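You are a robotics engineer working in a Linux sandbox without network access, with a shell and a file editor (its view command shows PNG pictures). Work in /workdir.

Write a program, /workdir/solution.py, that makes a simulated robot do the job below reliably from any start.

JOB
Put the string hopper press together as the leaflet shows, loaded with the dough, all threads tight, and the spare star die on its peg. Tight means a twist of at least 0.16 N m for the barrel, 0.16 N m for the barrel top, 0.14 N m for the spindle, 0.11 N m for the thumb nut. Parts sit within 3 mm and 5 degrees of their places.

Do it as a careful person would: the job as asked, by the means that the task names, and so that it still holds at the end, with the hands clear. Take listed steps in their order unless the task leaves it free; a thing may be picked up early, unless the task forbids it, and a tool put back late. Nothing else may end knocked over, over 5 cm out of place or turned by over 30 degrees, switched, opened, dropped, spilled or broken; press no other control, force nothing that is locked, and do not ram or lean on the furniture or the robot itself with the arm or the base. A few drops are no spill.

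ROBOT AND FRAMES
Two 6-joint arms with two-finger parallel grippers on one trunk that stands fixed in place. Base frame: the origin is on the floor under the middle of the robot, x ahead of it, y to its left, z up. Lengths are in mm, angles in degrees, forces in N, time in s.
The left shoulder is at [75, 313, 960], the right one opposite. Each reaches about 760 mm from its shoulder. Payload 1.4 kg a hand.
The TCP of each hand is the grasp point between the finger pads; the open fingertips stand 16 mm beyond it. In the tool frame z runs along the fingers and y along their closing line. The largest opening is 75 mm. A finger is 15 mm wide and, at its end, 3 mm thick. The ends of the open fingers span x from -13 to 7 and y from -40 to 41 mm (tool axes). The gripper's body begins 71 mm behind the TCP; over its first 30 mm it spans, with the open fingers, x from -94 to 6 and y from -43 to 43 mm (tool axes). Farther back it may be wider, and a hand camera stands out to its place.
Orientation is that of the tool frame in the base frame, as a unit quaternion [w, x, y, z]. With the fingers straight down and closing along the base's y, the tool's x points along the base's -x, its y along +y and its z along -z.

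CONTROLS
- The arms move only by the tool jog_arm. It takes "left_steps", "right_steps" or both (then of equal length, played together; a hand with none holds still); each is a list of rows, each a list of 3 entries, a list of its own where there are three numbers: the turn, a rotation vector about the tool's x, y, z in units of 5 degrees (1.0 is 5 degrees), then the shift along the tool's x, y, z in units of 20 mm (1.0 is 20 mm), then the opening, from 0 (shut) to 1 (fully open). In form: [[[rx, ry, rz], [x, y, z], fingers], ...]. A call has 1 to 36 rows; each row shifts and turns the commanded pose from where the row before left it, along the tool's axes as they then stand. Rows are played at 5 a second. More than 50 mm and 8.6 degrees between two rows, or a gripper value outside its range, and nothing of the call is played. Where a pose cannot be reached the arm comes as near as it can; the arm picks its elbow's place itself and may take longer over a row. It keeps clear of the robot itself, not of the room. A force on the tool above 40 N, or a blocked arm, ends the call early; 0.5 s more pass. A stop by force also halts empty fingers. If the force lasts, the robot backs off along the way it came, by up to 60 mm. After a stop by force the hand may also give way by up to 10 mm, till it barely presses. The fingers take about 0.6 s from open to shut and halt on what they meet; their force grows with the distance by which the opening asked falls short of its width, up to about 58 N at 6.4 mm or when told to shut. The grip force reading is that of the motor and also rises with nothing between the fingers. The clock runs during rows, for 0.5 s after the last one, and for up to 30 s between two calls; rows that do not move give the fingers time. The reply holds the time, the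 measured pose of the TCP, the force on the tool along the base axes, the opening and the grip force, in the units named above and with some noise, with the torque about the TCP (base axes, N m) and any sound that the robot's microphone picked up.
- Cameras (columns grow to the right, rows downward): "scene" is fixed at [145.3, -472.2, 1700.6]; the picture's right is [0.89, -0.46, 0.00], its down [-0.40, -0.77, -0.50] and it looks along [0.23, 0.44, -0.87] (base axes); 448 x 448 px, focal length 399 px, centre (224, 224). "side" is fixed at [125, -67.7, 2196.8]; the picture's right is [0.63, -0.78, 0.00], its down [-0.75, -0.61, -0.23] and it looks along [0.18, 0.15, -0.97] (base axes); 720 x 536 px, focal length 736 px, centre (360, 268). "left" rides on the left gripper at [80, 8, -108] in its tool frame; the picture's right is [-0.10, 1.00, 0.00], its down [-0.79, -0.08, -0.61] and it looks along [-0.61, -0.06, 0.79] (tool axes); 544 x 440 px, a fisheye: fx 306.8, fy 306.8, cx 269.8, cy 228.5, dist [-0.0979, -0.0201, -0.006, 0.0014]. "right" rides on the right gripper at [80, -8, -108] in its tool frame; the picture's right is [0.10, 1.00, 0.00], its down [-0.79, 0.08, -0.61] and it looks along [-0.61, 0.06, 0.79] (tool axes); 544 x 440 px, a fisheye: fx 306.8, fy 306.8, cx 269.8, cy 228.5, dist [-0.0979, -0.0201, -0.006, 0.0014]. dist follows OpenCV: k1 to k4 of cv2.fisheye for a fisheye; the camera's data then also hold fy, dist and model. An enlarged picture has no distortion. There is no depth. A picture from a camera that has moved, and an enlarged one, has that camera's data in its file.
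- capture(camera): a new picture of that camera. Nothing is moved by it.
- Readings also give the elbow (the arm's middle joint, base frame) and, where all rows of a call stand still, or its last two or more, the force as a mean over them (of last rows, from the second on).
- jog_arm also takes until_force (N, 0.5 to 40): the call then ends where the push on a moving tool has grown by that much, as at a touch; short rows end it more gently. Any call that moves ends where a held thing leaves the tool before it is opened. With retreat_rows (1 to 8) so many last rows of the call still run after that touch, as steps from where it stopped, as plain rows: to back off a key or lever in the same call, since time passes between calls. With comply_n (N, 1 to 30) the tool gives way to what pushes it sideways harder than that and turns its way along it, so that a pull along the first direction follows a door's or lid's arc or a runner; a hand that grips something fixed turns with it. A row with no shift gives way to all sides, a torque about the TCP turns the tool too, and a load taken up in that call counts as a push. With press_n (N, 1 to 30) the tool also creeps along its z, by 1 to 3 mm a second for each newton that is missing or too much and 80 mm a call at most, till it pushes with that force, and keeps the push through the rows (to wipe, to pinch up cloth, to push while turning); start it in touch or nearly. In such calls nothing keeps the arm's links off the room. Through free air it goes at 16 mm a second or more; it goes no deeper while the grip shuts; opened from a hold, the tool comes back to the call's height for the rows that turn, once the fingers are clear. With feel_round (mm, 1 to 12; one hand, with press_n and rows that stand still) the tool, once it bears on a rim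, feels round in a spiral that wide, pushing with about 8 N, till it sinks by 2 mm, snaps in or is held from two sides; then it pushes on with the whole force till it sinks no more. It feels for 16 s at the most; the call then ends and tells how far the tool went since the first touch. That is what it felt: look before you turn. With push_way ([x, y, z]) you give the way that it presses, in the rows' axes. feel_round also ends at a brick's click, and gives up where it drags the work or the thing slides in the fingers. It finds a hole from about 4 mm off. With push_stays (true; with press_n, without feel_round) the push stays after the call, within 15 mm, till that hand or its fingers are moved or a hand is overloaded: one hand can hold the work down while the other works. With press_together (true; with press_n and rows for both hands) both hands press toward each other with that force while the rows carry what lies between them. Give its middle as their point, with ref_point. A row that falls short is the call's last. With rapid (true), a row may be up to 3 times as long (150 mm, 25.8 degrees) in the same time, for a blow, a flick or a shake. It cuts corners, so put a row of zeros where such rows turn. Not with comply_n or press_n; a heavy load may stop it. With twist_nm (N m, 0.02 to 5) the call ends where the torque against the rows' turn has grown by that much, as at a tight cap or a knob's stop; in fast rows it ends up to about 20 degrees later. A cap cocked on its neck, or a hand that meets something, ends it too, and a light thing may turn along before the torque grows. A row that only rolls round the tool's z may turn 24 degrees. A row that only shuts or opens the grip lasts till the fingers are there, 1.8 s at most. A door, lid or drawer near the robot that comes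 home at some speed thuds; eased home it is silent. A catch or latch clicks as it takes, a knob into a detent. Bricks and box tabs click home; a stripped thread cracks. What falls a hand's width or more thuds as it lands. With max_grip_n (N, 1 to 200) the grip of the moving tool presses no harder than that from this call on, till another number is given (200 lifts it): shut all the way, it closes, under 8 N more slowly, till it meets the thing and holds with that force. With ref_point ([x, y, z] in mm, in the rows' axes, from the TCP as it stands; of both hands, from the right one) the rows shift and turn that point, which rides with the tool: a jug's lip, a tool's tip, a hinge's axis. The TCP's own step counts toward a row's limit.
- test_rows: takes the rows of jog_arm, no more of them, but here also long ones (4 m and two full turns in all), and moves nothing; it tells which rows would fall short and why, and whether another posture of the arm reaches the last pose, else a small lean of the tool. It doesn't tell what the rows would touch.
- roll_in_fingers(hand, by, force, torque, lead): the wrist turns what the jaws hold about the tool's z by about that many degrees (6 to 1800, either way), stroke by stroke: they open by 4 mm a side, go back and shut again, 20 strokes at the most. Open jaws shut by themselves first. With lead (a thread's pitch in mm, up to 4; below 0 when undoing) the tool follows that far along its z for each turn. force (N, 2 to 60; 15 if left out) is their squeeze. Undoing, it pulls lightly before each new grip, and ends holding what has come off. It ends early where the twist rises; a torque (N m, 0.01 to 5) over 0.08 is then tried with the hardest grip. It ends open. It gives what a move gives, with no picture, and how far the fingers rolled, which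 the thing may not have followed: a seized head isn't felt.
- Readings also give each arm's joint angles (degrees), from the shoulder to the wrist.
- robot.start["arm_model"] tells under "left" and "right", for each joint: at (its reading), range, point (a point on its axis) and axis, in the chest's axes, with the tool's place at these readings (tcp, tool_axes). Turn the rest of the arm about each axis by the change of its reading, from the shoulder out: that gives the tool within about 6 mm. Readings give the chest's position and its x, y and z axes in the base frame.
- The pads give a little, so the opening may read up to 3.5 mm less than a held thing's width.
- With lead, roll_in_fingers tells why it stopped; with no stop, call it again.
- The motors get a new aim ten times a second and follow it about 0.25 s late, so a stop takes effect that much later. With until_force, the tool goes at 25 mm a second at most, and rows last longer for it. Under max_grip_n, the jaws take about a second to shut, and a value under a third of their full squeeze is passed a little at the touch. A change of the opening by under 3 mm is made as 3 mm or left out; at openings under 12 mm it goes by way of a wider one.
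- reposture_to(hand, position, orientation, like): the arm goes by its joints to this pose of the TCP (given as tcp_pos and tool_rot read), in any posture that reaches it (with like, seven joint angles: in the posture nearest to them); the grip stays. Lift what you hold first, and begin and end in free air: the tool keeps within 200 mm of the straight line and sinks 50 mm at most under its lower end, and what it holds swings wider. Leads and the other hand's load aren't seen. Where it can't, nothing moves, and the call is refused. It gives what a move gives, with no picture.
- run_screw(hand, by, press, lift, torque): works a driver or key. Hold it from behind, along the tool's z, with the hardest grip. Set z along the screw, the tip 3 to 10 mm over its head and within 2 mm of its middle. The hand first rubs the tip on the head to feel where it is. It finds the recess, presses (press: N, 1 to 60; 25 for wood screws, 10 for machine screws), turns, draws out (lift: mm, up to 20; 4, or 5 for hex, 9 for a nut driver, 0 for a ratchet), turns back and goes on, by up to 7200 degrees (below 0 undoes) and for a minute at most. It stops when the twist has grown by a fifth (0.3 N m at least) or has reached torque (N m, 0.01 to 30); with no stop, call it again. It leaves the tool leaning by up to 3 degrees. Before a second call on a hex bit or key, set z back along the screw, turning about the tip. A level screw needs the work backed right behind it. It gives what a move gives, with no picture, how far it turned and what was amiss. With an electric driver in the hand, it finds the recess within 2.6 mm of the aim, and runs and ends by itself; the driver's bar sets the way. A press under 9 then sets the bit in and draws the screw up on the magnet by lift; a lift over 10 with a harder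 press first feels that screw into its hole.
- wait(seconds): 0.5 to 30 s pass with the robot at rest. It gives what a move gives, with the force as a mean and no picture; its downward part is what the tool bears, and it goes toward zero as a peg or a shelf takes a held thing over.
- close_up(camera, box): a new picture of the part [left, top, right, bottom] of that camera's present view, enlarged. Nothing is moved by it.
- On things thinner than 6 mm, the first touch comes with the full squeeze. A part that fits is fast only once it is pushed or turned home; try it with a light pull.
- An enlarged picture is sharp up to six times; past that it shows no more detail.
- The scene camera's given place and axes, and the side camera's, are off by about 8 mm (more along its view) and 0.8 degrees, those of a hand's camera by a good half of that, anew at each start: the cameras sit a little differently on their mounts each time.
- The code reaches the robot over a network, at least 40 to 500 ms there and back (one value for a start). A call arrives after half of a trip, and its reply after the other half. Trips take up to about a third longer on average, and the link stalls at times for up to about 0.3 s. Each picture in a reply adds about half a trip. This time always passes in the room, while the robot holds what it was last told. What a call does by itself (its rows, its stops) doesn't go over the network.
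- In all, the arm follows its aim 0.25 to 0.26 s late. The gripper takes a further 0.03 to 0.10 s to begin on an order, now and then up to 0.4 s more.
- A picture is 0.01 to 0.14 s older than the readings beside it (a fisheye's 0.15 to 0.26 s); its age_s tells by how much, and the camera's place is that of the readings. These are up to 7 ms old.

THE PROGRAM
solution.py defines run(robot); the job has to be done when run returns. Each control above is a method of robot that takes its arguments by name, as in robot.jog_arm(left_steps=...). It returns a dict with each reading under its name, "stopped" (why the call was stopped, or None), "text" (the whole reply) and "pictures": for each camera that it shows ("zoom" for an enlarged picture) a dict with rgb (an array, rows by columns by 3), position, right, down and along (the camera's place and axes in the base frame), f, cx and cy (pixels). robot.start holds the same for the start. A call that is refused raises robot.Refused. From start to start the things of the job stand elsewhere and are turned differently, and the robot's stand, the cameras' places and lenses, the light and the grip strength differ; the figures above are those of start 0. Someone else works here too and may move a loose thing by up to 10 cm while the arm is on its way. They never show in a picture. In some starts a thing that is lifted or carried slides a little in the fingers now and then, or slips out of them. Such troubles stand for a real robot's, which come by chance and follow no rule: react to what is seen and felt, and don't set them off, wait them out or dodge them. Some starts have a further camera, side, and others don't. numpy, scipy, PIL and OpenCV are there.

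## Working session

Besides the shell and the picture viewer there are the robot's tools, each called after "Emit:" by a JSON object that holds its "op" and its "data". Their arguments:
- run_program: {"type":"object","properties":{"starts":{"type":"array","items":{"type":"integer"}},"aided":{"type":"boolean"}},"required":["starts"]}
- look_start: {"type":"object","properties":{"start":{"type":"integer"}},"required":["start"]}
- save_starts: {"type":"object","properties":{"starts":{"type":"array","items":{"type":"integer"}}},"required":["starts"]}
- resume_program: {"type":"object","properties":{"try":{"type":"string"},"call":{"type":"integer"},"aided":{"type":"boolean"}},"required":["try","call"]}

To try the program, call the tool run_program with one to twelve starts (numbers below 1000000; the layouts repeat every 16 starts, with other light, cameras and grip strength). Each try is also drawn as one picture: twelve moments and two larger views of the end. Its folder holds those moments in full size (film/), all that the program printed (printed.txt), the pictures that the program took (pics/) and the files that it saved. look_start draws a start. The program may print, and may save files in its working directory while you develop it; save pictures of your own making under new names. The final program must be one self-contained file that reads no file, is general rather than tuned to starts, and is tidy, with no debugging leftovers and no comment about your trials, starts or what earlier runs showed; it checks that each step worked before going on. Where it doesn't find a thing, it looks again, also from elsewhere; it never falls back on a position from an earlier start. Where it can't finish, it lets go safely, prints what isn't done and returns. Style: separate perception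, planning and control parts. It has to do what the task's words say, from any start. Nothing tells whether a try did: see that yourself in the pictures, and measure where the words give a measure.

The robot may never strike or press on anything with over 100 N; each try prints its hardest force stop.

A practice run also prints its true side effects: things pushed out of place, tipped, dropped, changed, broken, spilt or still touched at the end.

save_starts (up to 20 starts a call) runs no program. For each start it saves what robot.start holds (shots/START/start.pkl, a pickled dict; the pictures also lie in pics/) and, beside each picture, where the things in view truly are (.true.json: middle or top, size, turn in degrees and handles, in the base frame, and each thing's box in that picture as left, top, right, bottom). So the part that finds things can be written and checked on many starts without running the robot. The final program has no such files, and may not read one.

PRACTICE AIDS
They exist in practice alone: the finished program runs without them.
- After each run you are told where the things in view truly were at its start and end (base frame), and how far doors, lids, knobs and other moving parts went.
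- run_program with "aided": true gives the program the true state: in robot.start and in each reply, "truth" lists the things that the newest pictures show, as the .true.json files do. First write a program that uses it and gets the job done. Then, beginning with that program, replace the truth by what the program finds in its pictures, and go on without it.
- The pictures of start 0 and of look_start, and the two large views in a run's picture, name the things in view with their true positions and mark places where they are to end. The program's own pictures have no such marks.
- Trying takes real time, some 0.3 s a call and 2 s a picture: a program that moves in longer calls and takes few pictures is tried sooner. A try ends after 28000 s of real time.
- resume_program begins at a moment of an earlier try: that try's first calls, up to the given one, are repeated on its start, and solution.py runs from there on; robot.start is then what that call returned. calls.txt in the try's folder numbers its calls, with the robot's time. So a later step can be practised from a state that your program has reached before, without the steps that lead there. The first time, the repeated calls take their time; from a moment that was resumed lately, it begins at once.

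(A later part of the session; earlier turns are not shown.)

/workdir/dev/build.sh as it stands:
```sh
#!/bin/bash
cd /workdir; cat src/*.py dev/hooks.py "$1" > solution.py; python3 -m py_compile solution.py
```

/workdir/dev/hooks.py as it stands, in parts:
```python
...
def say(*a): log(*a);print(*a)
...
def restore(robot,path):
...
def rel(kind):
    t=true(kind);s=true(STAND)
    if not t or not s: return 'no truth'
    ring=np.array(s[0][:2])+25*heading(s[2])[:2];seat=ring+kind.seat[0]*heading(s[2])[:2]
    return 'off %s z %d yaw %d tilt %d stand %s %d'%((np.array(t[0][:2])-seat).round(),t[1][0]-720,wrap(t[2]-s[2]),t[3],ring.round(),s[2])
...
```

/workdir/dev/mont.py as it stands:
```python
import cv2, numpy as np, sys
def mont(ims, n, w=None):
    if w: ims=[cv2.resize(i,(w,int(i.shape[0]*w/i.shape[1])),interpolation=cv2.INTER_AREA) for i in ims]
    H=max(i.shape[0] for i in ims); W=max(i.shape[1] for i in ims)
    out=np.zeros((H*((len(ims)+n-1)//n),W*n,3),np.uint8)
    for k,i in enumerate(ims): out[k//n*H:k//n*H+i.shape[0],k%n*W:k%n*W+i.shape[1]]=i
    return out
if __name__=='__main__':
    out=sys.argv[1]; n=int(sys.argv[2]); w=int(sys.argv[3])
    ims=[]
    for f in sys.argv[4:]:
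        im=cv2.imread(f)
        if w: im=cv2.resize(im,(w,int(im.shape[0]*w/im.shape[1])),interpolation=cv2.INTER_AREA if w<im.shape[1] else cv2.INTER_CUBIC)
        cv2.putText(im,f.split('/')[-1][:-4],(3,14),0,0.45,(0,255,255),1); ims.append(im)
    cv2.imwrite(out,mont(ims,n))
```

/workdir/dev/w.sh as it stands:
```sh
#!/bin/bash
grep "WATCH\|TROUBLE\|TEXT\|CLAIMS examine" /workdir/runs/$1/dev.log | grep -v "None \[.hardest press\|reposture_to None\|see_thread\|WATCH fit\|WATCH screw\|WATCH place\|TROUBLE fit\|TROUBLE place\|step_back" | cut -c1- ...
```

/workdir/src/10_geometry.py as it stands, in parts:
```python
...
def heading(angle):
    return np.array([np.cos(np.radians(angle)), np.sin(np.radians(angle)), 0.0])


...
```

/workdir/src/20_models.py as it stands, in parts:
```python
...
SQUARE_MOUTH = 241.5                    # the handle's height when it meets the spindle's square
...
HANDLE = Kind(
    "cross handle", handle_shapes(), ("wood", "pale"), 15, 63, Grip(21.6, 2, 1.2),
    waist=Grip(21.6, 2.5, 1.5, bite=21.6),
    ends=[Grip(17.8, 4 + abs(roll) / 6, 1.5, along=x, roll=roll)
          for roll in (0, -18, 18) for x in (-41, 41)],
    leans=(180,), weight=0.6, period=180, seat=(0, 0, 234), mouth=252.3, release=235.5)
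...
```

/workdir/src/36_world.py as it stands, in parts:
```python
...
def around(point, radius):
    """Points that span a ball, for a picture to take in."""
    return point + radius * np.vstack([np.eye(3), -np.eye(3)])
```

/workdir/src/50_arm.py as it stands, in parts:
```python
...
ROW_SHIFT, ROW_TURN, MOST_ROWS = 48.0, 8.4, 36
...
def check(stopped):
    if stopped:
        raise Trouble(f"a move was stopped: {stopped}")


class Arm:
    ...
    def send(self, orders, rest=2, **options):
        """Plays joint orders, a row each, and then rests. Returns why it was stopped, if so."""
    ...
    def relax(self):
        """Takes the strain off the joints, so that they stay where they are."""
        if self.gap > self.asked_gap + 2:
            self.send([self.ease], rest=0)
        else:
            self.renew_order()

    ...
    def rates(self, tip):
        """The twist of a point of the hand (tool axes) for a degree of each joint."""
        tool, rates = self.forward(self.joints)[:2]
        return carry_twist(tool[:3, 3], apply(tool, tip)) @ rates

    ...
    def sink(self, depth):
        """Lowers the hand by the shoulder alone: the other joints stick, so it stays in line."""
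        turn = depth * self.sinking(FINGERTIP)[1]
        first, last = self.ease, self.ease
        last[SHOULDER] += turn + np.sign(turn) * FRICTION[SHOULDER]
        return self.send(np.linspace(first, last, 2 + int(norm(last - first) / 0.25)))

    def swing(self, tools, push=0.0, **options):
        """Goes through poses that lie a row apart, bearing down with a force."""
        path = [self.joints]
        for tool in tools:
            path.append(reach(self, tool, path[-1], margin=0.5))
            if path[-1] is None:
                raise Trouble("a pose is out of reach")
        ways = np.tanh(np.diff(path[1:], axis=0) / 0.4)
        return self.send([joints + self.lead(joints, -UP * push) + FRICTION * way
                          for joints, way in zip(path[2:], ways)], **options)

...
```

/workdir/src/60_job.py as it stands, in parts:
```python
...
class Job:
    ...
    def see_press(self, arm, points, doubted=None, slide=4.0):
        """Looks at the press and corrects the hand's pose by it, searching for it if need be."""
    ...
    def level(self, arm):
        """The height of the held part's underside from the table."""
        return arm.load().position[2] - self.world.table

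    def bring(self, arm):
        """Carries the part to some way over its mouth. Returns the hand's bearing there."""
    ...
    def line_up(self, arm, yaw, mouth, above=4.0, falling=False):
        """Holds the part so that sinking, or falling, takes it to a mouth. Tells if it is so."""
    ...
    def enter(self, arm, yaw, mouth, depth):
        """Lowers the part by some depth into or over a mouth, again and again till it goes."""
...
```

```bash
cd /workdir; for s in 196 197 198 199 200 201 202 203 211 216 219 227; do echo == $s; dev/w.sh 101_start$s 200 | grep -E "confirm spindle|(bring|put_in|confirm) cross handle" | cut -c1-150; done; sed -n '/^\[608\]/,/^\[709\]/p' runs/101_start201/dev.log | cut -c1-200 | head -80
```

```text
== 196
[484] WATCH confirm spindle est z 162.0 off [-0.  0.] z 162 yaw -81 tilt 0 stand [389. 146.] 39 
[501] WATCH bring cross handle  off [-0. -4.] z 266 yaw -81 tilt 1 stand [389. 146.] 39 320.5000000004625
[513] WATCH put_in cross handle  off [1. 0.] z 234 yaw -80 tilt 1 stand [389. 146.] 39 
[516] WATCH confirm cross handle est z 234.0 off [1. 0.] z 234 yaw -80 tilt 0 stand [389. 146.] 39 
== 197
[501] WATCH confirm spindle est z 162.0 off [ 1. -0.] z 162 yaw 106 tilt 0 stand [379. -30.] -96 
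[513] WATCH bring cross handle  off [ 2. -4.] z 268 yaw -75 tilt 0 stand [379. -30.] -96 10.499999998789217
[531] WATCH put_in cross handle  off [ 1. -0.] z 232 yaw -75 tilt 2 stand [379. -30.] -96 
[534] WATCH confirm cross handle est z 234.0 off [-0. -0.] z 234 yaw -75 tilt 0 stand [379. -30.] -96 
== 198
[514] WATCH confirm spindle est z 162.0 off [-1.  1.] z 162 yaw -127 tilt 0 stand [383. 112.] 102 
[538] WATCH bring cross handle  off [-2.  2.] z 268 yaw 144 tilt 0 stand [383. 112.] 102 67.00000010714571
[558] WATCH put_in cross handle  off [-1.  1.] z 236 yaw 144 tilt 1 stand [383. 112.] 102 
[561] WATCH confirm cross handle est z 234.0 off [-1.  1.] z 234 yaw 144 tilt 0 stand [383. 112.] 102 
== 199
[529] WATCH confirm spindle est z 162.0 off [ 0. -1.] z 162 yaw -140 tilt 0 stand [403.   4.] 141 
[548] WATCH bring cross handle  off [-1. -2.] z 265 yaw 39 tilt 1 stand [403.   4.] 141 1.5000001539467223
[628] TROUBLE put_in cross handle the cross handle does not go in ([403.0, 4.0, 969.0], [961.0, 977.0], 172.0, 0)
[633] WATCH bring cross handle  off [-3.  2.] z 264 yaw 129 tilt 0 stand [403.   4.] 141 91.56819866056127
[688] WATCH put_in cross handle  off [0. 0.] z 236 yaw 133 tilt 0 stand [403.   4.] 141 
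[691] WATCH confirm cross handle est z 234.0 off [0. 0.] z 234 yaw 132 tilt 0 stand [403.   4.] 141 
== 200
[561] WATCH confirm spindle est z 162.0 off [-1.  0.] z 162 yaw -45 tilt 0 stand [444.  41.] 11 
[577] WATCH bring cross handle  off [1. 1.] z 265 yaw -136 tilt 0 stand [444.  41.] 11 57.00000053272463
[610] WATCH put_in cross handle  off [-1. -1.] z 234 yaw -136 tilt 1 stand [444.  41.] 11 
[613] WATCH confirm cross handle est z 234.0 off [-1.  0.] z 234 yaw -136 tilt 0 stand [444.  41.] 11 
== 201
[590] WATCH confirm spindle est z 162.0 off [-0. -0.] z 162 yaw 93 tilt 0 stand [326.  96.] -101 
[608] WATCH bring cross handle  off [-0. -0.] z 256 yaw 5 tilt 3 stand [326.  96.] -101 82.99999995939939
[704] TROUBLE put_in cross handle the cross handle does not go in ([326.0, 97.0, 971.0], [963.0, 979.0], -104.0, 0)
[709] WATCH bring cross handle  off [-2.  2.] z 268 yaw 5 tilt 1 stand [326.  96.] -101 82.96117331606789
[803] TROUBLE put_in cross handle the cross handle does not go in ([326.0, 98.0, 970.0], [961.0, 978.0], -104.0, 1)
[851] WATCH bring cross handle  off [-1. -4.] z 263 yaw 94 tilt 0 stand [326.  96.] -101 352.83010588630395
[878] WATCH put_in cross handle  off [-0. -0.] z 232 yaw 95 tilt 2 stand [326.  96.] -101 
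[881] WATCH confirm cross handle est z 234.0 off [-0. -0.] z 234 yaw 95 tilt 0 stand [326.  96.] -101 
== 202
[499] WATCH confirm spindle est z 162.0 off [ 0. -0.] z 162 yaw 131 tilt 0 stand [391. -55.] -127 
[511] WATCH bring cross handle  off [ 4. -2.] z 266 yaw 129 tilt 0 stand [391. -55.] -127 1.9999998441856615
[524] WATCH put_in cross handle  off [ 1. -0.] z 236 yaw 129 tilt 1 stand [391. -55.] -127 
[527] WATCH confirm cross handle est z 234.0 off [0. 1.] z 234 yaw 130 tilt 0 stand [391. -55.] -127 
== 203
[552] WATCH confirm spindle est z 162.0 off [1. 0.] z 162 yaw -63 tilt 0 stand [435. 139.] 20 
[575] WATCH bring cross handle  off [-1. -5.] z 268 yaw -64 tilt 0 stand [435. 139.] 20 320.0000000991217
[584] WATCH put_in cross handle  off [1. 0.] z 233 yaw -63 tilt 1 stand [435. 139.] 20 
[587] WATCH confirm cross handle est z 234.0 off [1. 0.] z 234 yaw -63 tilt 0 stand [435. 139.] 20 
== 211
[773] WATCH confirm spindle est z 162.0 off [1. 0.] z 162 yaw 11 tilt 0 stand [479.   6.] -43 
[792] WATCH bring cross handle  off [2. 0.] z 270 yaw -81 tilt 4 stand [479.   6.] -43 57.99999999775497
[827] WATCH put_in cross handle  off [1. 0.] z 234 yaw -80 tilt 3 stand [479.   6.] -43 
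[830] WATCH confirm cross handle est z 234.0 off [1. 0.] z 234 yaw -80 tilt 0 stand [479.   6.] -43 
== 216
[535] WATCH confirm spindle est z 162.0 off [-0. -0.] z 162 yaw -43 tilt 0 stand [441.  42.] 12 
[551] WATCH bring cross handle  off [2. 1.] z 263 yaw -141 tilt 1 stand [441.  42.] 12 54.00000030522244
[627] TROUBLE put_in cross handle the cross handle does not go in ([441.0, 42.0, 969.0], [961.0, 978.0], -137.0, 1)
[632] WATCH bring cross handle  off [-0.  2.] z 266 yaw -141 tilt 0 stand [441.  42.] 12 54.044594502155704
[722] TROUBLE put_in cross handle the cross handle does not go in ([443.0, 43.0, 973.0], [965.0, 980.0], -137.0, 0)
[744] WATCH bring cross handle  off [4. 1.] z 268 yaw -141 tilt 1 stand [441.  42.] 12 54.01010500775567
[777] WATCH put_in cross handle  off [ 1. -0.] z 234 yaw -138 tilt 1 stand [441.  42.] 12 
[780] WATCH confirm cross handle est z 234.0 off [ 1. -0.] z 234 yaw -138 tilt 0 stand [441.  42.] 12 
== 219
[545] WATCH confirm spindle est z 162.0 off [-0.  0.] z 162 yaw -64 tilt 0 stand [438. 138.] 20 
[562] WATCH bring cross handle  off [-0. -4.] z 268 yaw -63 tilt 0 stand [438. 138.] 20 319.50000010202695
[586] WATCH put_in cross handle  off [-0.  0.] z 232 yaw -62 tilt 2 stand [438. 138.] 20 
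[589] WATCH confirm cross handle est z 234.0 off [-0.  0.] z 234 yaw -62 tilt 0 stand [438. 138.] 20 
== 227
[736] WATCH confirm spindle est z 162.0 off [-0. -1.] z 162 yaw 7 tilt 0 stand [483.  11.] -40 
[758] WATCH bring cross handle  off [-3. -3.] z 252 yaw -85 tilt 2 stand [483.  11.] -40 58.00000029859804
[783] WATCH put_in cross handle  off [-0. -1.] z 238 yaw -85 tilt 0 stand [483.  11.] -40 
[786] WATCH confirm cross handle est z 234.0 off [-0. -1.] z 234 yaw -85 tilt 0 stand [483.  11.] -40 
[608] fit fit_hold sup 0.78 d [-0.14 -1.27 -3.35 -2.    0.38 -0.27] sd [0.14 0.5  0.34 0.36 0.78 0.1 ]
[608] fit fit_hold sup 0.97 d [-0.06 -0.94 -4.3  -4.07  0.6  -0.2 ] sd [0.12 0.32 0.22 0.19 0.66 0.09]
[608] fit fit_hold sup 0.97 d [-0.    0.01 -0.01  0.    0.03 -0.  ] sd [0.12 0.32 0.23 0.19 0.66 0.09]
[608] fit fix_hand sup 0.93 d [-0.65  0.46  0.34 -0.06  0.1  -0.05] sd [0.12 0.18 0.31 0.06 0.05 0.14]
[608] WATCH bring cross handle  off [-0. -0.] z 256 yaw 5 tilt 3 stand [326.  96.] -101 82.99999995939939
[609] r follow<slide t1136 tip [332.1  93.  983.6] lag [-0.22 -0.89  0.59 -0.54 -0.35  0.56] mv [-0.61 -4.86  9.76 -8.45 -1.6   0.41] b [-0.  -0.1 -0.   0.  -0.  -0. ] gap 20.8 35.2 f [6.2 7.7 3.3] m 
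[610] r settle<line_up t1138 tip [332.8  92.6 982.1] lag [-0.11 -0.03 -0.2   0.15  0.15  0.04] mv [ 0.11  0.03  0.2  -0.15  0.6  -0.04] b [ 0.  -0.1 -0.  -0.  -0.   0. ] gap 20.8 35.9 f [0.6 1.1 0.3] 
[611] r settle<line_up t1139 tip [333.7  92.3 982.2] lag [-0.01 -0.01 -0.24  0.25  0.46  0.02] mv [-0.1  -0.02  0.04 -0.1   0.03  0.02] b [ 0.  -0.1 -0.  -0.  -0.1  0. ] gap 20.8 35.2 f [3.2 3.5 1.9] 
[612] r relax<settle t1140 tip [333.3  92.4 982. ] lag [-0.04 -0.06  0.06 -0.06  0.03  0.01] mv [ 0.04  0.06 -0.06  0.06 -0.03 -0.01] b [ 0.  -0.1 -0.  -0.  -0.1  0. ] gap 20.8 35.3 f [-1.3 -0.2 -0.5]
[613] fit fit_hold sup 0.98 d [-0.07  0.24 -0.15  0.18  0.37  0.07] sd [0.07 0.17 0.11 0.11 0.42 0.04]
[613] fit fix_hand sup 0.93 d [-0.08  0.02 -0.37 -0.03  0.01  0.  ] sd [0.43 0.73 0.46 0.16 0.14 0.2 ]
[614] r sink<enter t1143 tip [332.9  92.3 972.6] lag [-0.06  0.61  0.22 -0.37  0.01 -0.02] mv [ 0.06  1.42 -0.23  0.35 -0.01  0.01] b [ 0.  -0.1 -0.  -0.  -0.1  0. ] gap 20.8 36.0 f [-5.2 -5.7 -3.6] m
[615] fit fit_hold sup 0.94 d [-0.07  0.18 -0.12  0.1   0.27  0.05] sd [0.08 0.2  0.14 0.12 0.44 0.05]
[615] fit fix_hand sup 1.00 d [-0.6   0.49  0.06  0.02  0.05  0.01] sd [0.32 0.62 0.36 0.15 0.11 0.2 ]
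[616] r settle<line_up t1145 tip [331.7  92.8 970.1] lag [-0.08 -0.61  0.13 -0.17 -0.28  0.23] mv [ 0.08 -2.    3.95 -3.53 -0.3   0.24] b [ 0.  -0.1 -0.  -0.  -0.1  0. ] gap 20.8 35.5 f [4.9 6.  2. ] 
[617] r settle<line_up t1146 tip [333.1  91.8 970.7] lag [-0.08 -0.77 -0.01  0.02  0.21 -0.03] mv [ 0.01 -0.11  0.01 -0.01  0.62  0.03] b [ 0.  -0.1 -0.1  0.  -0.   0. ] gap 20.8 35.7 f [ 2.2  2.9 -1.
[618] r settle<line_up t1147 tip [333.   91.8 971.8] lag [-0.09 -0.84 -0.03  0.02 -0.01 -0.03] mv [ 0.   -0.16  0.02 -0.    0.01  0.01] b [ 0.  -0.1 -0.1  0.  -0.1  0. ] gap 20.8 35.7 f [2.4 2.9 0.2] 
[619] r relax<settle t1148 tip [332.6  92.  971.5] lag [-0.04 -0.04  0.   -0.01  0.04 -0.02] mv [ 0.04  0.04 -0.    0.01 -0.04  0.02] b [ 0.  -0.1 -0.1  0.  -0.1  0. ] gap 20.8 35.3 f [0.6 0.4 0.3] m 
[620] r settle<line_up t1149 tip [333.   92.  971.6] lag [ 0.03 -0.01  0.03 -0.48  0.45  0.08] mv [-0.03  0.01 -0.03 -0.02 -0.   -0.08] b [ 0.  -0.1 -0.1  0.  -0.1  0. ] gap 20.8 35.9 f [-1.2 -1.6 -2.
[621] r settle<line_up t1150 tip [333.5  93.6 972.5] lag [-0.02  0.02  0.05 -0.22 -0.   -0.01] mv [ 0.06 -0.03 -0.02 -0.37  0.    0.09] b [ 0.  -0.1 -0.1  0.  -0.1  0. ] gap 20.8 35.7 f [-0.6 -0.2 -0.
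[622] r settle<line_up t1152 tip [334.1  91.8 972. ] lag [0.07 0.01 0.06 0.19 0.31 0.1 ] mv [-0.09  0.01 -0.02  0.37  0.21 -0.11] b [ 0.  -0.1 -0.1  0.1 -0.1  0. ] gap 20.8 35.1 f [-0.5 -0.2 -1. ] m [
[623] r settle<line_up t1153 tip [332.1  93.2 972.5] lag [-0.05  0.05  0.05  0.04 -0.02  0.02] mv [ 0.12 -0.04  0.01 -0.04 -0.48  0.09] b [ 0.  -0.1 -0.1  0.  -0.1  0. ] gap 20.8 35.1 f [2.8 2.5 0.2] 
[624] r settle<line_up t1154 tip [334.1  91.7 972.5] lag [0.04 0.1  0.01 0.05 0.21 0.01] mv [-0.1  -0.05  0.03 -0.01  0.59  0.01] b [ 0.  -0.1 -0.1  0.   0.   0. ] gap 20.8 35.2 f [2.7 2.9 1.6] m [0.0
[625] r settle<line_up t1155 tip [332.3  93.2 972.5] lag [-0.06  0.07  0.01  0.08 -0.04  0.01] mv [ 0.11  0.03 -0.   -0.03 -0.49 -0.01] b [ 0.  -0.1 -0.1  0.  -0.   0. ] gap 20.8 35.1 f [4.6 4.1 2.4] 
[626] r settle<line_up t1156 tip [334.   92.2 972.2] lag [-0.01  0.05  0.02  0.11  0.2   0.  ] mv [-0.05  0.02 -0.01 -0.03  0.52  0.01] b [ 0.  -0.1 -0.1  0.   0.   0. ] gap 20.8 35.4 f [1.7 1.6 0.7] 
[627] r relax<settle t1157 tip [333.5  92.7 972.1] lag [-0.07 -0.06  0.08 -0.05  0.03 -0.03] mv [ 0.07  0.06 -0.08  0.05 -0.03  0.03] b [ 0.  -0.1 -0.1  0.   0.   0. ] gap 20.8 35.1 f [-3.7 -4.2 -4.7]
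[628] fit fit_hold sup 0.97 d [-0.07  0.29 -0.16  0.23  0.35  0.07] sd [0.07 0.18 0.12 0.11 0.41 0.04]
[628] fit fix_hand sup 1.00 d [-1.22  1.56 -0.05  0.06  0.05  0.02] sd [0.31 0.64 0.36 0.15 0.1  0.21]
[629] r settle<line_up t1159 tip [334.1  91.6 972.7] lag [ 0.07  0.05 -0.01  0.   -0.31  0.02] mv [-0.07 -0.05  0.01 -0.   -0.38 -0.02] b [ 0.  -0.1 -0.1  0.   0.   0. ] gap 20.8 35.0 f [0.7 0.3 0.1] 
[630] r settle<line_up t1160 tip [333.7  91.9 972.8] lag [ 0.02  0.06 -0.01  0.   -0.54  0.05] mv [ 0.06 -0.01 -0.   -0.   -0.01 -0.03] b [ 0.  -0.1 -0.1  0.   0.   0. ] gap 20.8 35.0 f [ 1.5  0.7 -1.
[631] r relax<settle t1161 tip [334.4  91.5 972.7] lag [ 0.06 -0.02  0.02 -0.01 -0.1  -0.02] mv [-0.06  0.02 -0.02  0.01  0.09  0.02] b [ 0.  -0.1 -0.1  0.   0.   0. ] gap 20.8 35.5 f [ 0.  -0.4 -0.5]
[632] fit fit_hold sup 0.96 d [-0.06  0.27 -0.15  0.2   0.29  0.07] sd [0.07 0.18 0.12 0.11 0.4  0.04]
[632] fit fix_hand sup 0.99 d [ 1.24 -0.45 -0.12 -0.06 -0.12 -0.04] sd [0.28 0.59 0.3  0.14 0.09 0.21]
[633] r sink<enter t1164 tip [333.5  91.4 966.3] lag [ 0.01  1.18  0.2  -0.29  0.01 -0.02] mv [-0.01  1.   -0.21  0.27 -0.01  0.02] b [ 0.  -0.1 -0.1  0.   0.   0. ] gap 20.8 35.3 f [-3.4 -3.9 -0.8] m
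[634] fit fit_hold sup 0.95 d [-0.03  0.24 -0.17  0.16  0.1   0.05] sd [0.07 0.19 0.13 0.12 0.4  0.04]
[634] fit fix_hand sup 0.97 d [-0.29  0.22 -0.16  0.04  0.03  0.  ] sd [0.24 0.44 0.22 0.12 0.08 0.21]
[635] r sink<enter t1167 tip [333.5  91.1 969.7] lag [ 0.01 -0.92  0.27 -0.3  -0.01  0.04] mv [-0.01 -0.33 -0.27  0.3   0.01 -0.04] b [ 0.  -0.1 -0.1  0.   0.   0. ] gap 20.8 35.4 f [ 1.2  0.9 -1.4] m
[636] r follow<slide t1169 tip [333.8  91.4 971.4] lag [-0.18 -0.62 -0.62  0.09 -0.77 -0.01] mv [-0.13 -0.17 -0.03 -0.07 -0.31  0.05] b [ 0.  -0.1 -0.1  0.   0.   0. ] gap 20.8 35.2 f [ 0.1  0.6 -2.2]
[637] r settle<line_up t1170 tip [333.4  92.9 971.4] lag [-0.04 -0.09  0.07 -0.28 -0.26  0.02] mv [ 0.04  0.09 -0.08 -0.17 -0.28 -0.02] b [ 0.  -0.1 -0.1  0.  -0.1  0. ] gap 20.8 35.8 f [-0.1  1.5 -0.
[638] r relax<settle t1171 tip [333.1  93.  971.2] lag [-0.07 -0.02 -0.   -0.01 -0.08  0.01] mv [ 0.07  0.02  0.    0.01  0.08 -0.01] b [ 0.  -0.1 -0.1  0.  -0.1  0. ] gap 20.8 35.7 f [ 0.8 -1.1 -0.7]
[639] fit fit_hold sup 0.96 d [-0.08  0.2  -0.12  0.15  0.37  0.06] sd [0.07 0.18 0.12 0.11 0.41 0.04]
[639] fit fix_hand sup 1.00 d [ 0.09 -0.23 -0.2  -0.02  0.02 -0.01] sd [0.23 0.4  0.21 0.11 0.07 0.21]
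[640] r settle<line_up t1173 tip [334.8  92.  971.3] lag [ 0.11 -0.01  0.03 -0.01  0.19  0.01] mv [-0.11  0.01 -0.03  0.02  0.38 -0.01] b [ 0.  -0.1 -0.1  0.  -0.1  0. ] gap 20.8 35.4 f [-3.8 -4.7 -2.
[641] r settle<line_up t1174 tip [332.9  92.6 971.7] lag [ 0.13  0.08 -0.05  0.34 -0.07  0.02] mv [-0.02 -0.09  0.08  0.08 -0.6  -0.01] b [ 0.  -0.1 -0.1  0.  -0.1  0. ] gap 20.8 35.4 f [4.5 6.1 2.8] 
[642] r settle<line_up t1175 tip [332.7  92.7 971.6] lag [ 0.09  0.04 -0.01 -0.04  0.45  0.02] mv [ 0.03  0.04 -0.04  0.04  0.03  0.  ] b [ 0.  -0.1 -0.1  0.  -0.   0. ] gap 20.8 35.5 f [-0.3 -1.3 -1.
[643] r settle<line_up t1176 tip [333.2  92.3 971.4] lag [-0.02  0.03 -0.01 -0.05  0.22 -0.01] mv [ 0.11  0.   -0.01  0.01  0.46  0.03] b [ 0.  -0.1 -0.1  0.  -0.   0. ] gap 20.8 35.3 f [ 0.5 -1.3 -0.
[644] r relax<settle t1177 tip [332.7  92.7 971.5] lag [-0.06  0.02  0.   -0.01  0.06  0.03] mv [ 0.06 -0.02 -0.    0.01 -0.06 -0.03] b [ 0.  -0.1 -0.1  0.  -0.1  0. ] gap 20.8 34.9 f [2.4 2.6 0.8] m 
[645] fit fit_hold sup 0.95 d [-0.07  0.21 -0.13  0.14  0.32  0.06] sd [0.07 0.18 0.12 0.11 0.4  0.04]
[645] fit fix_hand sup 1.00 d [-0.53  0.53  0.21  0.04  0.04  0.01] sd [0.22 0.39 0.21 0.11 0.07 0.2 ]
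[646] r sink<enter t1181 tip [332.2  91.9 967.8] lag [-0.08  1.67 -0.22 -0.   -0.07 -0.02] mv [ 0.08  0.32  0.22 -0.    0.07  0.02] b [ 0.  -0.1 -0.1  0.  -0.1  0. ] gap 20.8 35.2 f [-6.2 -8.  -2. ] m
[647] fit fit_hold sup 0.94 d [-0.06  0.23 -0.16  0.16  0.25  0.05] sd [0.07 0.19 0.12 0.11 0.4  0.04]
[647] fit fix_hand sup 0.52 d [-0.09  0.01  0.03  0.    0.    0.  ] sd [0.27 0.41 0.23 0.11 0.07 0.2 ]
[647] fit fix_hand sup 0.99 d [-1.   -0.25 -0.65 -0.1   0.09 -0.  ] sd [0.29 0.65 0.3  0.2  0.09 5.  ]
[647] fit fix_hand sup 0.52 d [-0.08  0.01  0.03  0.    0.    0.  ] sd [0.27 0.41 0.23 0.11 0.07 0.2 ]
[648] fit search_stand sup 0.85 d [-2.14 -4.98 -2.47  0.26 -0.18 -6.07] sd [1.13 4.37 1.6  2.17 3.24 0.56]
[648] fit search_stand sup 0.85 d [-2.19 -5.19 -2.48  0.26 -0.2  -6.08] sd [1.12 4.35 1.6  2.17 3.23 0.56]
[648] fit search_stand sup 0.62 d [ -3.65 -11.53   0.67  -1.23   0.1   -6.04] sd [0.38 0.83 0.97 0.45 0.18 0.57]
[648] fit search_stand sup 0.80 d [-0.1  -0.55  0.07  0.09 -0.26 -0.06] sd [1.14 4.4  1.78 2.2  3.24 0.58]
[648] fit search_stand sup 0.80 d [-0.11 -0.48  0.05  0.09 -0.2  -0.03] sd [1.13 4.39 1.77 2.2  3.24 0.58]
[648] fit search_stand sup 0.49 d [-0.15 -0.43  2.26  0.73  0.69 -0.19] sd [0.51 1.29 1.58 0.82 0.27 0.64]
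[648] fit search_stand sup 0.85 d [ 0.98 -5.48 -2.53  0.28 -0.25  5.87] sd [1.12 4.34 1.61 2.16 3.23 0.56]
[648] fit search_stand sup 0.85 d [ 0.92 -5.76 -2.57  0.31 -0.27  5.86] sd [1.12 4.33 1.6  2.16 3.23 0.56]
[648] fit search_stand sup 0.64 d [-0.15 -8.69 -1.2   1.24 -0.11  5.35] sd [0.42 1.09 1.23 0.46 0.2  0.65]
[648] fit search_stand sup 0.80 d [-0.07 -0.19  0.11  0.04 -0.24  0.01] sd [1.14 4.39 1.77 2.2  3.24 0.58]
[648] fit search_stand sup 0.80 d [-0.05 -0.04  0.1   0.09 -0.16  0.04] sd [1.13 4.37 1.76 2.19 3.23 0.57]
[648] fit search_stand sup 0.50 d [-0.1  -0.11  2.29  0.81  0.7  -0.19] sd [0.51 1.25 1.57 0.75 0.27 0.65]
[648] fit search_stand sup 0.85 d [ 4.29 -5.15 -2.55  0.27 -0.25 17.85] sd [1.13 4.33 1.63 2.17 3.23 0.56]
[648] fit search_stand sup 0.87 d [ 4.18 -5.67 -2.56  0.27 -0.23 17.84] sd [1.12 4.3  1.61 2.16 3.23 0.56]
[648] fit search_stand sup 0.64 d [ 3.19 -8.11 -1.39  1.4  -0.29 17.23] sd [0.42 1.02 1.24 0.44 0.2  0.65]
[648] fit search_stand sup 0.80 d [-0.05 -0.06  0.11  0.07 -0.23  0.04] sd [1.14 4.4  1.77 2.21 3.24 0.58]
[648] fit search_stand sup 0.80 d [-0.06 -0.07  0.11  0.1  -0.2   0.05] sd [1.13 4.39 1.77 2.2  3.24 0.58]
[648] fit search_stand sup 0.50 d [-0.07 -0.11  2.36  0.86  0.62 -0.29] sd [0.52 1.28 1.59 0.77 0.27 0.64]
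[648] fit search_stand sup 0.39 d [ 5.55 -1.32  5.85  0.55  0.06  3.35] sd [17.36  8.27 14.13  2.69  3.43  2.38]
[648] fit search_stand sup 0.39 d [ 5.59 -1.34  5.83  0.52  0.06  3.38] sd [17.36  8.27 14.13  2.65  3.43  2.37]
[648] fit search_stand sup 0.57 d [7.76 2.59 0.76 1.37 0.18 2.62] sd [7.86 3.71 5.57 1.25 1.72 1.72]
[648] fit search_stand sup 0.37 d [-0.47  0.55  0.42  0.24  0.01  0.58] sd [17.65  8.64 14.44  2.57  3.37  2.4 ]
[648] fit search_stand sup 0.34 d [-0.7   0.43  0.38  0.48  0.03  0.53] sd [17.62  8.62 14.44  2.36  3.37  2.38]
[648] fit search_stand sup 0.59 d [-10.64  -4.06   5.78   1.52  -0.11  -1.05] sd [8.66 4.   5.58 1.62 1.44 1.46]
[648] fit search_stand sup 0.41 d [ 3.69 -3.44  3.12  0.37  0.21 -6.68] sd [17.34  8.26 14.43  3.38  3.45  2.45]
[648] fit search_stand sup 0.39 d [ 3.69 -3.39  3.04  0.27  0.19 -6.52] sd [17.33  8.26 14.45  3.36  3.45  2.46]
```

```bash
cd /workdir; sed -n 128,152p src/20_models.py; ls runs/101_start201/pics | sed -n 1,400p | awk 'NR>195 && NR<240' | tr '\n' ' '; ls runs/101_start201/v06[1-9]*.jpg | tr '\n' ' '; python3 dev/mont.py /tmp/m.jpg 3 520 runs/101_start201/v0615.jpg runs/101_start201/v0634.jpg runs/101_start201/v0645.jpg runs/101_start216/v0580.jpg 2>&1 | tail -1; ls runs/101_start216/v05[5-9]*.jpg | tr '\n' ' '
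```

```text
    waist=Grip(60, 10), leans=(90, 141, 180),
    weight=1.8, seat=(0, 0, 142), mouth=152, release=148, pitch=2, tight=0.16)
SPINDLE = Kind(
    "spindle",
    [Turned([(0, 0), (3.7, 0), (4.95, 1.3), (4.95, 60), (11.95, 60), (11.95, 72), (2.92, 72),
             (2.92, 89), (2, 90.3), (0, 90.3)], plain=(1, 3, 6, 7)),
     Block([*slab(0, 0, 72, 8.56, 8.56, 0.6, 1), *slab(0, 0, 78.9, 8.56, 8.56, 0.6, 1),
            *slab(0, 0, 79.5, 7.36, 7.36, 0)], crease=30)],
    ("steel",), 90, 12, Grip(24, 60), Grip(24, 60, squeeze=55), waist=Grip(24, 66), leans=(83,),
    weight=0.8, period=90, holder=(Turned([(6.2, 0), (11, 0), (11, 22), (6.2, 22)]),),
    patch=(Turned([(0, 70), (12, 70), (12, 72), (4, 72), (3, 90), (0, 90)]),),
    seat=(0, 0, 162), mouth=178, play=1.4, release=174, pitch=3, tight=0.14)
HANDLE = Kind(
    "cross handle", handle_shapes(), ("wood", "pale"), 15, 63, Grip(21.6, 2, 1.2),
    waist=Grip(21.6, 2.5, 1.5, bite=21.6),
    ends=[Grip(17.8, 4 + abs(roll) / 6, 1.5, along=x, roll=roll)
          for roll in (0, -18, 18) for x in (-41, 41)],
    leans=(180,), weight=0.6, period=180, seat=(0, 0, 234), mouth=252.3, release=235.5)
NUT = Kind(
    "thumb nut", [Turned([(0, 0), (11, 0), (11, 20), (6, 24), (0, 24)])],
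    ("brass",), 24, 11, Grip(22, 14, 1.5, 45), Grip(22, 13, 1.5, 60),
    waist=Grip(22, 10), leans=(90,),
    weight=0.5, seat=(0, 0, 242), mouth=252.3, release=248, pitch=1, tight=0.11)
PARTS = (STAR_DIE, BRASS_DIE, BARREL, DOUGH, PISTON, TOP, SPINDLE, HANDLE, NUT)

714_zoom.png 716_zoom.json 716_zoom.png 725_zoom.json 725_zoom.png 728_zoom.json 728_zoom.png 738_zoom.json 738_zoom.png 742_zoom.json 742_zoom.png 744_zoom.json 744_zoom.png 754_zoom.json 754_zoom.png 761_zoom.json 761_zoom.png 763_zoom.json 763_zoom.png 769_zoom.json 769_zoom.png 779_zoom.json 779_zoom.png 782_zoom.json 782_zoom.png 783_zoom.json 783_zoom.png 785_zoom.json 785_zoom.png 792_zoom.json 792_zoom.png 797_zoom.json 797_zoom.png 800_zoom.json 800_zoom.png 802_zoom.json 802_zoom.png 814_zoom.json 814_zoom.png 819_zoom.json 819_zoom.png 821_zoom.json 821_zoom.png 829_zoom.json runs/101_start201/v0613.jpg runs/101_start201/v0615.jpg runs/101_start201/v0628.jpg runs/101_start201/v0632.jpg runs/101_start201/v0634.jpg runs/101_start201/v0639.jpg runs/101_start201/v0645.jpg runs/101_start201/v0647.jpg runs/101_start201/v0648.jpg runs/101_start201/v0655.jpg runs/101_start201/v0657.jpg runs/101_start201/v0666.jpg runs/101_start201/v0668.jpg runs/101_start201/v0678.jpg runs/101_start201/v0682.jpg runs/101_start201/v0684.jpg runs/101_start201/v0694.jpg runs/101_start216/v0551.jpg runs/101_start216/v0555.jpg runs/101_start216/v0556.jpg runs/101_start216/v0558.jpg runs/101_start216/v0559.jpg runs/101_start216/v0563.jpg runs/101_start216/v0566.jpg runs/101_start216/v0567.jpg runs/101_start216/v0575.jpg runs/101_start216/v0577.jpg runs/101_start216/v0578.jpg runs/101_start216/v0580.jpg runs/101_start216/v0582.jpg runs/101_start216/v0590.jpg runs/101_start216/v0592.jpg runs/101_start216/v0593.jpg runs/101_start216/v0598.jpg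 
```

View /tmp/m.jpg

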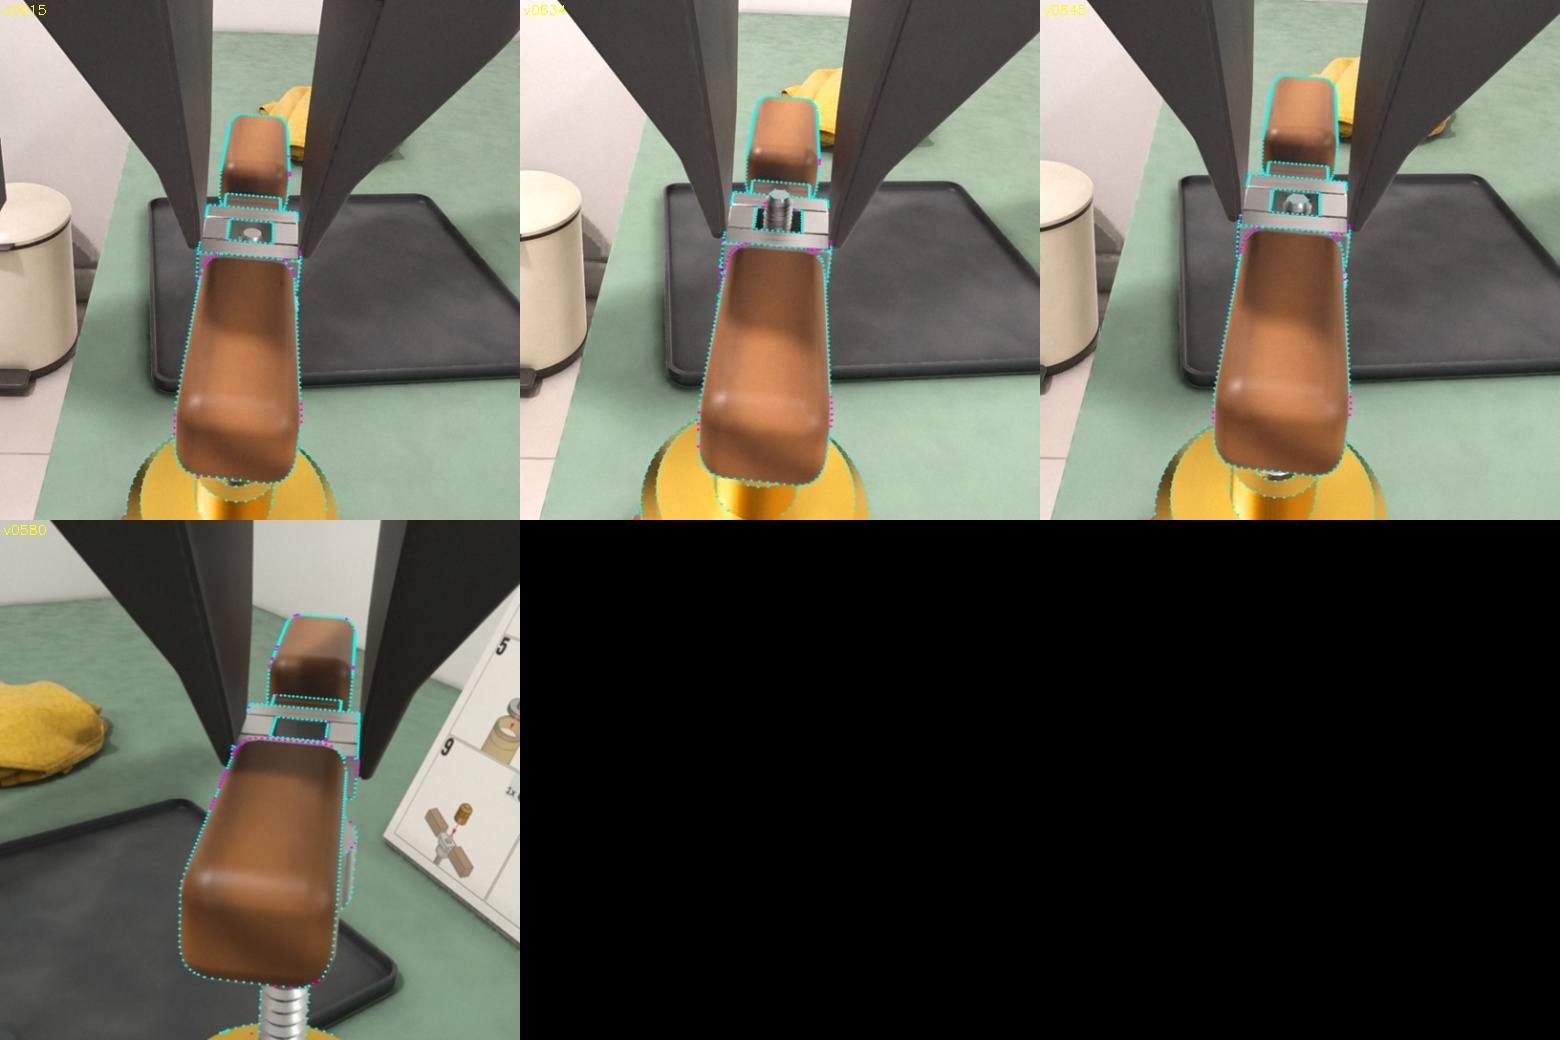

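```bash
cd /workdir; cat dev/res.sh; cat dev/full.py; ls runs/101_start201/cp06* runs/101_start216/cp05*; sed -n 120,150p dev/hooks.py; grep -n "def plan_seating" -B2 -A28 src/40_plan.py; grep -n "def carrying_pose" -A14 src/40_plan.py; ls dev/x*.py | tail -3
```

```text
#!/bin/bash
# usage: dev/res.sh runs/X/cpNNNN_....pkl [last part word]  -> solution.py goes on from that checkpoint
cat > /workdir/dev/res_driver.py <<P
@guarded
def run(robot):
    job=restore(robot,'/workdir/$1');last='$2'
    todo=[k for k in PARTS if k not in job.world.fitted]
    if '_place_' in '$1': todo=[list(job.world.fitted)[-1]]+todo
    try:
        if '_prepare_' in '$1': job.draw_stand_near()
        for k in todo:
            job.world.tried.clear();job.persist('to fit the '+k.name,job.fit,k)
            if last and k.name.endswith(last): break
    except (Trouble,robot.Refused) as t: say('Stopped',t)
    job.withdraw();say('calls',CALLS[0])
P
/workdir/dev/build.sh dev/res_driver.py
@guarded
def run(robot):
    _run(Counting(robot));say('calls',CALLS[0],'real %.0fs'%(time.time()-T0))
runs/101_start201/cp0605_take_handle.pkl
runs/101_start216/cp0537_fit_spindle.pkl
runs/101_start216/cp0548_take_handle.pkl
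_run=run
_pt=plan_taking
def plan_taking(w,arms,kind):
    g=_pt(w,arms,kind)
    if g is None: log('WATCH plan_taking none',kind.name)
    elif g.release:
        f=w.loose[kind];l=lean_toward(f,g.yaw);place,fy,ft=g.release
        log('WATCH plan_taking',kind.name,g.arm.side,'along',g.grip.along,'lean %d grasp %d %d'%(l,wrap(g.yaw-outward(g.arm,f[:3,3])),g.tilt),'release',place.round(),round(wrap(fy-outward(g.arm,place))),ft)
    return g
def topple(job,kind,turn=85,drop=3,side=1,place=None):
    """dev only: lays a part over, or (turn=0) sets it on the tray floor"""
    w=job.world;f=w.loose[kind];arm=job.arms[TRAYS[kind]]
    t0=45 if turn else 10
    c,yaw=rate_grasp(w,arm,kind,kind.grip,rate_yaws(arm,f[:3,3]),t0)
    while yaw is None: t0+=5 if not turn else -5;c,yaw=rate_grasp(w,arm,kind,kind.grip,rate_yaws(arm,f[:3,3]),t0)
    job.take(kind,Grasp(arm,kind.grip,yaw,t0))
    w.loose[kind]=pose(turn=(0,90,0)) if kind.waist else np.eye(4)
    opts=release_options(w,arm,kind) if place is None else None;del w.loose[kind]
    if place is None:
        c,(p,y,t)=min(opts,key=lambda o:0.3*o[0]+abs(t0-turn-o[1][2])+5*(np.sign(wrap(o[1][1]-outward(arm,o[1][0])))!=side))
    else: p,y,t=np.array([*place,w.table+4]),outward(arm,np.array([*place,0])),t0-turn
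    arm.source=(p+UP*drop,y,t);job.put_back(arm);job.park(arm);arm.look()
    log('WATCH toppled',kind.name,t0,t,p.round(),true(kind))
242-
243-
244:def plan_seating(world, arm, kind, tilt):
245-    """The cost and the bearing of the hand for bringing a part to its seat."""
246-    tip = apply(world.stand, (*kind.seat[:2], kind.release + kind.grip.height_at(tilt)))
247-    if kind is HANDLE:
248-        square = yaw_of(world.stand @ world.fitted[SPINDLE])
249-        yaws = rate_yaws(arm, tip, square + np.arange(0, 360, 90))
250-    elif kind.pitch:
251-        # The hand comes wound back, with as long a first stroke before it as it can have.
252-        yaws = [(0.12 * (60 - back), outward(arm, tip) + back) for back in range(60, 10, -10)]
253-    else:
254-        yaws = rate_yaws(arm, tip)
255-    if kind is STAR_DIE:    # The ring should not stand between the camera and the peg.
256-        rim, press = tip + circles(kind.radius)[::3] + UP * RISE, world.press()
257-        eyes = [apply(hand_pose(tip + UP * RISE, yaw, tilt), arm.mount[:3, 3]) for _, yaw in yaws]
258-        yaws = [(cost + 40 * press.hides(rim, eye).mean(), yaw)
259-                for (cost, yaw), eye in zip(yaws, eyes)]
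260-    rise = RISE + kind.mouth - kind.release
261-    return best_yaw(world, arm, tip, yaws, tilt, kind.grip.width + 8, rise)
262-
263-
264-def plan_grasp(world, arms, kind):
265-    """A grasp in which a loose part can be brought straight to its seat, or None.
266-
267-    The spindle cannot be stood up on the tray, so the hand may bring it at a steeper tilt.
268-    """
269-    frame, steepest, best = world.loose[kind], 70 if kind is SPINDLE else 46, (np.inf, None)
270-    grip = grip_on(kind, frame)
271-    for arm in sorted(arms, key=lambda arm: remoteness(arm, frame)):
272-        far = remoteness(arm, frame)
379:def carrying_pose(arm, point, yaw):
380-    """The tool's pose that holds its part upright on a point, with the hand at a bearing."""
381-    tool = turned(arm.tool, -lean_of(arm.tool @ arm.hold), point)
382-    tool = turned(tool, UP * (yaw - hand_yaw(tool)), point)
383-    return shifted(tool, point - (tool @ arm.hold)[:3, 3])
384-
385-
386-def resting_pose(arm, place, yaw, tilt):
387-    """The tool's pose that sets its part on a place: upright, or else with this tilt."""
388-    if tilt is None:
389-        return carrying_pose(arm, place, yaw)
390-    tool = hand_pose(place, yaw, tilt)
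391-    return shifted(tool, UP * (place - footing(arm.held, tool @ arm.hold)))
392-
393-
dev/x73.py
dev/x8.py
dev/x9.py
```

```bash
cd /workdir; python3 - <<'E'
import sys
sys.path.insert(0,'/workdir/dev'); from ed import *
sub('src/50_arm.py','''    def swing(self, tools, push=0.0, **options):''','''    def jiggle(self, tip, shift, turn):
        """Works a point of the hand about by the wrist, while the shoulder goes on bearing down.

        The aim swings to and fro along a line that wheels round, ever wider up to this shift.
        """
        beat = np.linspace(0, 1, 2 * MOST_ROWS - 2)
        swings = shift * np.sqrt(beat) * np.sin(18 * np.pi * beat)
        twists = np.array([swings * np.cos(2 * np.pi * beat), swings * np.sin(2 * np.pi * beat),
                           turn * np.sin(6 * np.pi * beat)])
        changes = np.zeros((len(beat), 6))
        changes[:, 3:] = np.linalg.solve(self.rates(tip)[[0, 1, 5], 3:], twists).T
        return self.send(self.order + changes)

    def swing(self, tools, push=0.0, **options):''')
E
cat > dev/x74.py <<'E'
@guarded
def run(robot):
    job=restore(robot,'/workdir/runs/101_start201/cp0605_take_handle.pkl');arm=job.working;kind=HANDLE
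    yaw=job.bring(arm);job.enter(arm,yaw,kind.mouth,6)
    rng=np.random.default_rng(1);seat=job.over_seat;mouth=SQUARE_MOUTH
    def see(): job.see_press(arm,around(seat(kind,mouth),50),slide=0);return job.level(arm)
    for i in range(16):
        a=rng.uniform(0,360);off=1.3*heading(a);t=rng.uniform(-9,9);amp=(5,9)[i%2]
        job.over_seat=lambda k,l:seat(k,l)+off
        job.line_up(arm,yaw+t,mouth)
        check(arm.sink(job.level(arm)-mouth+7.5));z=[see()]
        for _ in range(2):
            if z[-1]>mouth-2.7:
                check(arm.jiggle(arm.hold[:3,3],amp,10));z.append(see())
        say(i,'dir %d turn %d amp %d'%(a,t,amp),np.round(z,1),rel(kind))
        arm.relax();job.over_seat=seat
        for _ in range(3):
            if job.level(arm)<mouth+1.5: check(arm.sink(job.level(arm)-mouth-4));see()
E
dev/build.sh dev/x74.py
```

```text
(no output)
```

Emit:
{"op": "resume_program", "data": {"try": "101_start201", "call": 605, "aided": true}}

```text
start 201: the program ran to its end; ended at 1338 s after 84 calls; force stops 0; side effects: press handle is still touched; picture: runs/102_start201/film.png
truly, at the start (base frame, mm): press stand middle [520.0, 152.0, 761.0], turned -103.0 degrees; brass die middle [368.0, 375.0, 735.0], turned -85.0 degrees; star die middle [359.0, 480.0, 735.0], turned -85.0 degrees; dough roll middle [496.0, 453.0, 751.0], turned 43.0 degrees; piston middle [335.0, -72.0, 736.0], turned -81.0 degrees; cross handle middle [417.0, -111.0, 731.0], turned -81.0 degrees; barrel middle [489.0, -49.0, 765.0], turned -81.0 degrees; barrel top middle [456.0, 348.0, 742.0], turned -107.0 degrees; spindle middle [504.0, -153.0, 769.0], turned -81.0 degrees; thumb nut middle [351.0, -176.0, 736.0], turned -81.0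 degrees; parts tray middle [427.0, 441.0, 727.0], turned -85.0 degrees; parts tray middle [418.0, -121.0, 733.0], turned -81.0 degrees
truly, at the end (base frame, mm): press stand middle [331.0, 121.0, 761.0], turned -101.0 degrees; brass die middle [326.0, 96.0, 800.0], turned -135.0 degrees; star die middle [343.0, 184.0, 741.0], turned -77.0 degrees; dough roll middle [328.0, 96.0, 829.0], turned -8.0 degrees; piston middle [326.0, 95.0, 868.0], turned -65.0 degrees; cross handle middle [324.0, 95.0, 967.0], turned -94.0 degrees; barrel middle [326.0, 96.0, 831.0], turned 4.0 degrees; barrel top middle [326.0, 96.0, 880.0], turned -91.0 degrees; spindle middle [326.0, 96.0, 927.0], turned 1.0 degrees; thumb nut middle [351.0, -176.0, 736.0], turned -81.0 degrees; parts tray middle [427.0, 441.0, 727.0], turned -85.0 degrees; parts tray middle [418.0, -121.0, 733.0], turned -81.0 degrees; yellow t-shirt middle [482.0, 750.0, 742.0], its own corners (two of the hem, then the upper outer ends) [[431.0, 727.0, 723.0], [486.0, 756.0, 722.0], [514.0, 688.0, 721.0], [438.0, 865.0, 721.0]], the middle of its top edge [527.0, 785.0, 722.0], 22% lying open
0 dir 184 turn 8 amp 5 [241.  236.3] off [1. 1.] z 235 yaw 11 tilt 2 stand [326.  96.] -101
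1 dir 51 turn 8 amp 9 [242.  242.1 242.2] off [2. 2.] z 241 yaw 10 tilt 2 stand [326.  96.] -101
2 dir 112 turn -1 amp 5 [242.1 242.2 242.2] off [-1.  3.] z 241 yaw 2 tilt 0 stand [326.  96.] -101
3 dir 297 turn -1 amp 9 [242.1 242.2 242.3] off [-0.  3.] z 241 yaw 1 tilt 1 stand [326.  96.] -101
run:2989 run:3069 check:1952 <run_path>.Trouble: a move was stopped: stopped in row 16 (right hand): the held thing left the tool; the commanded pose is now the measured one
```

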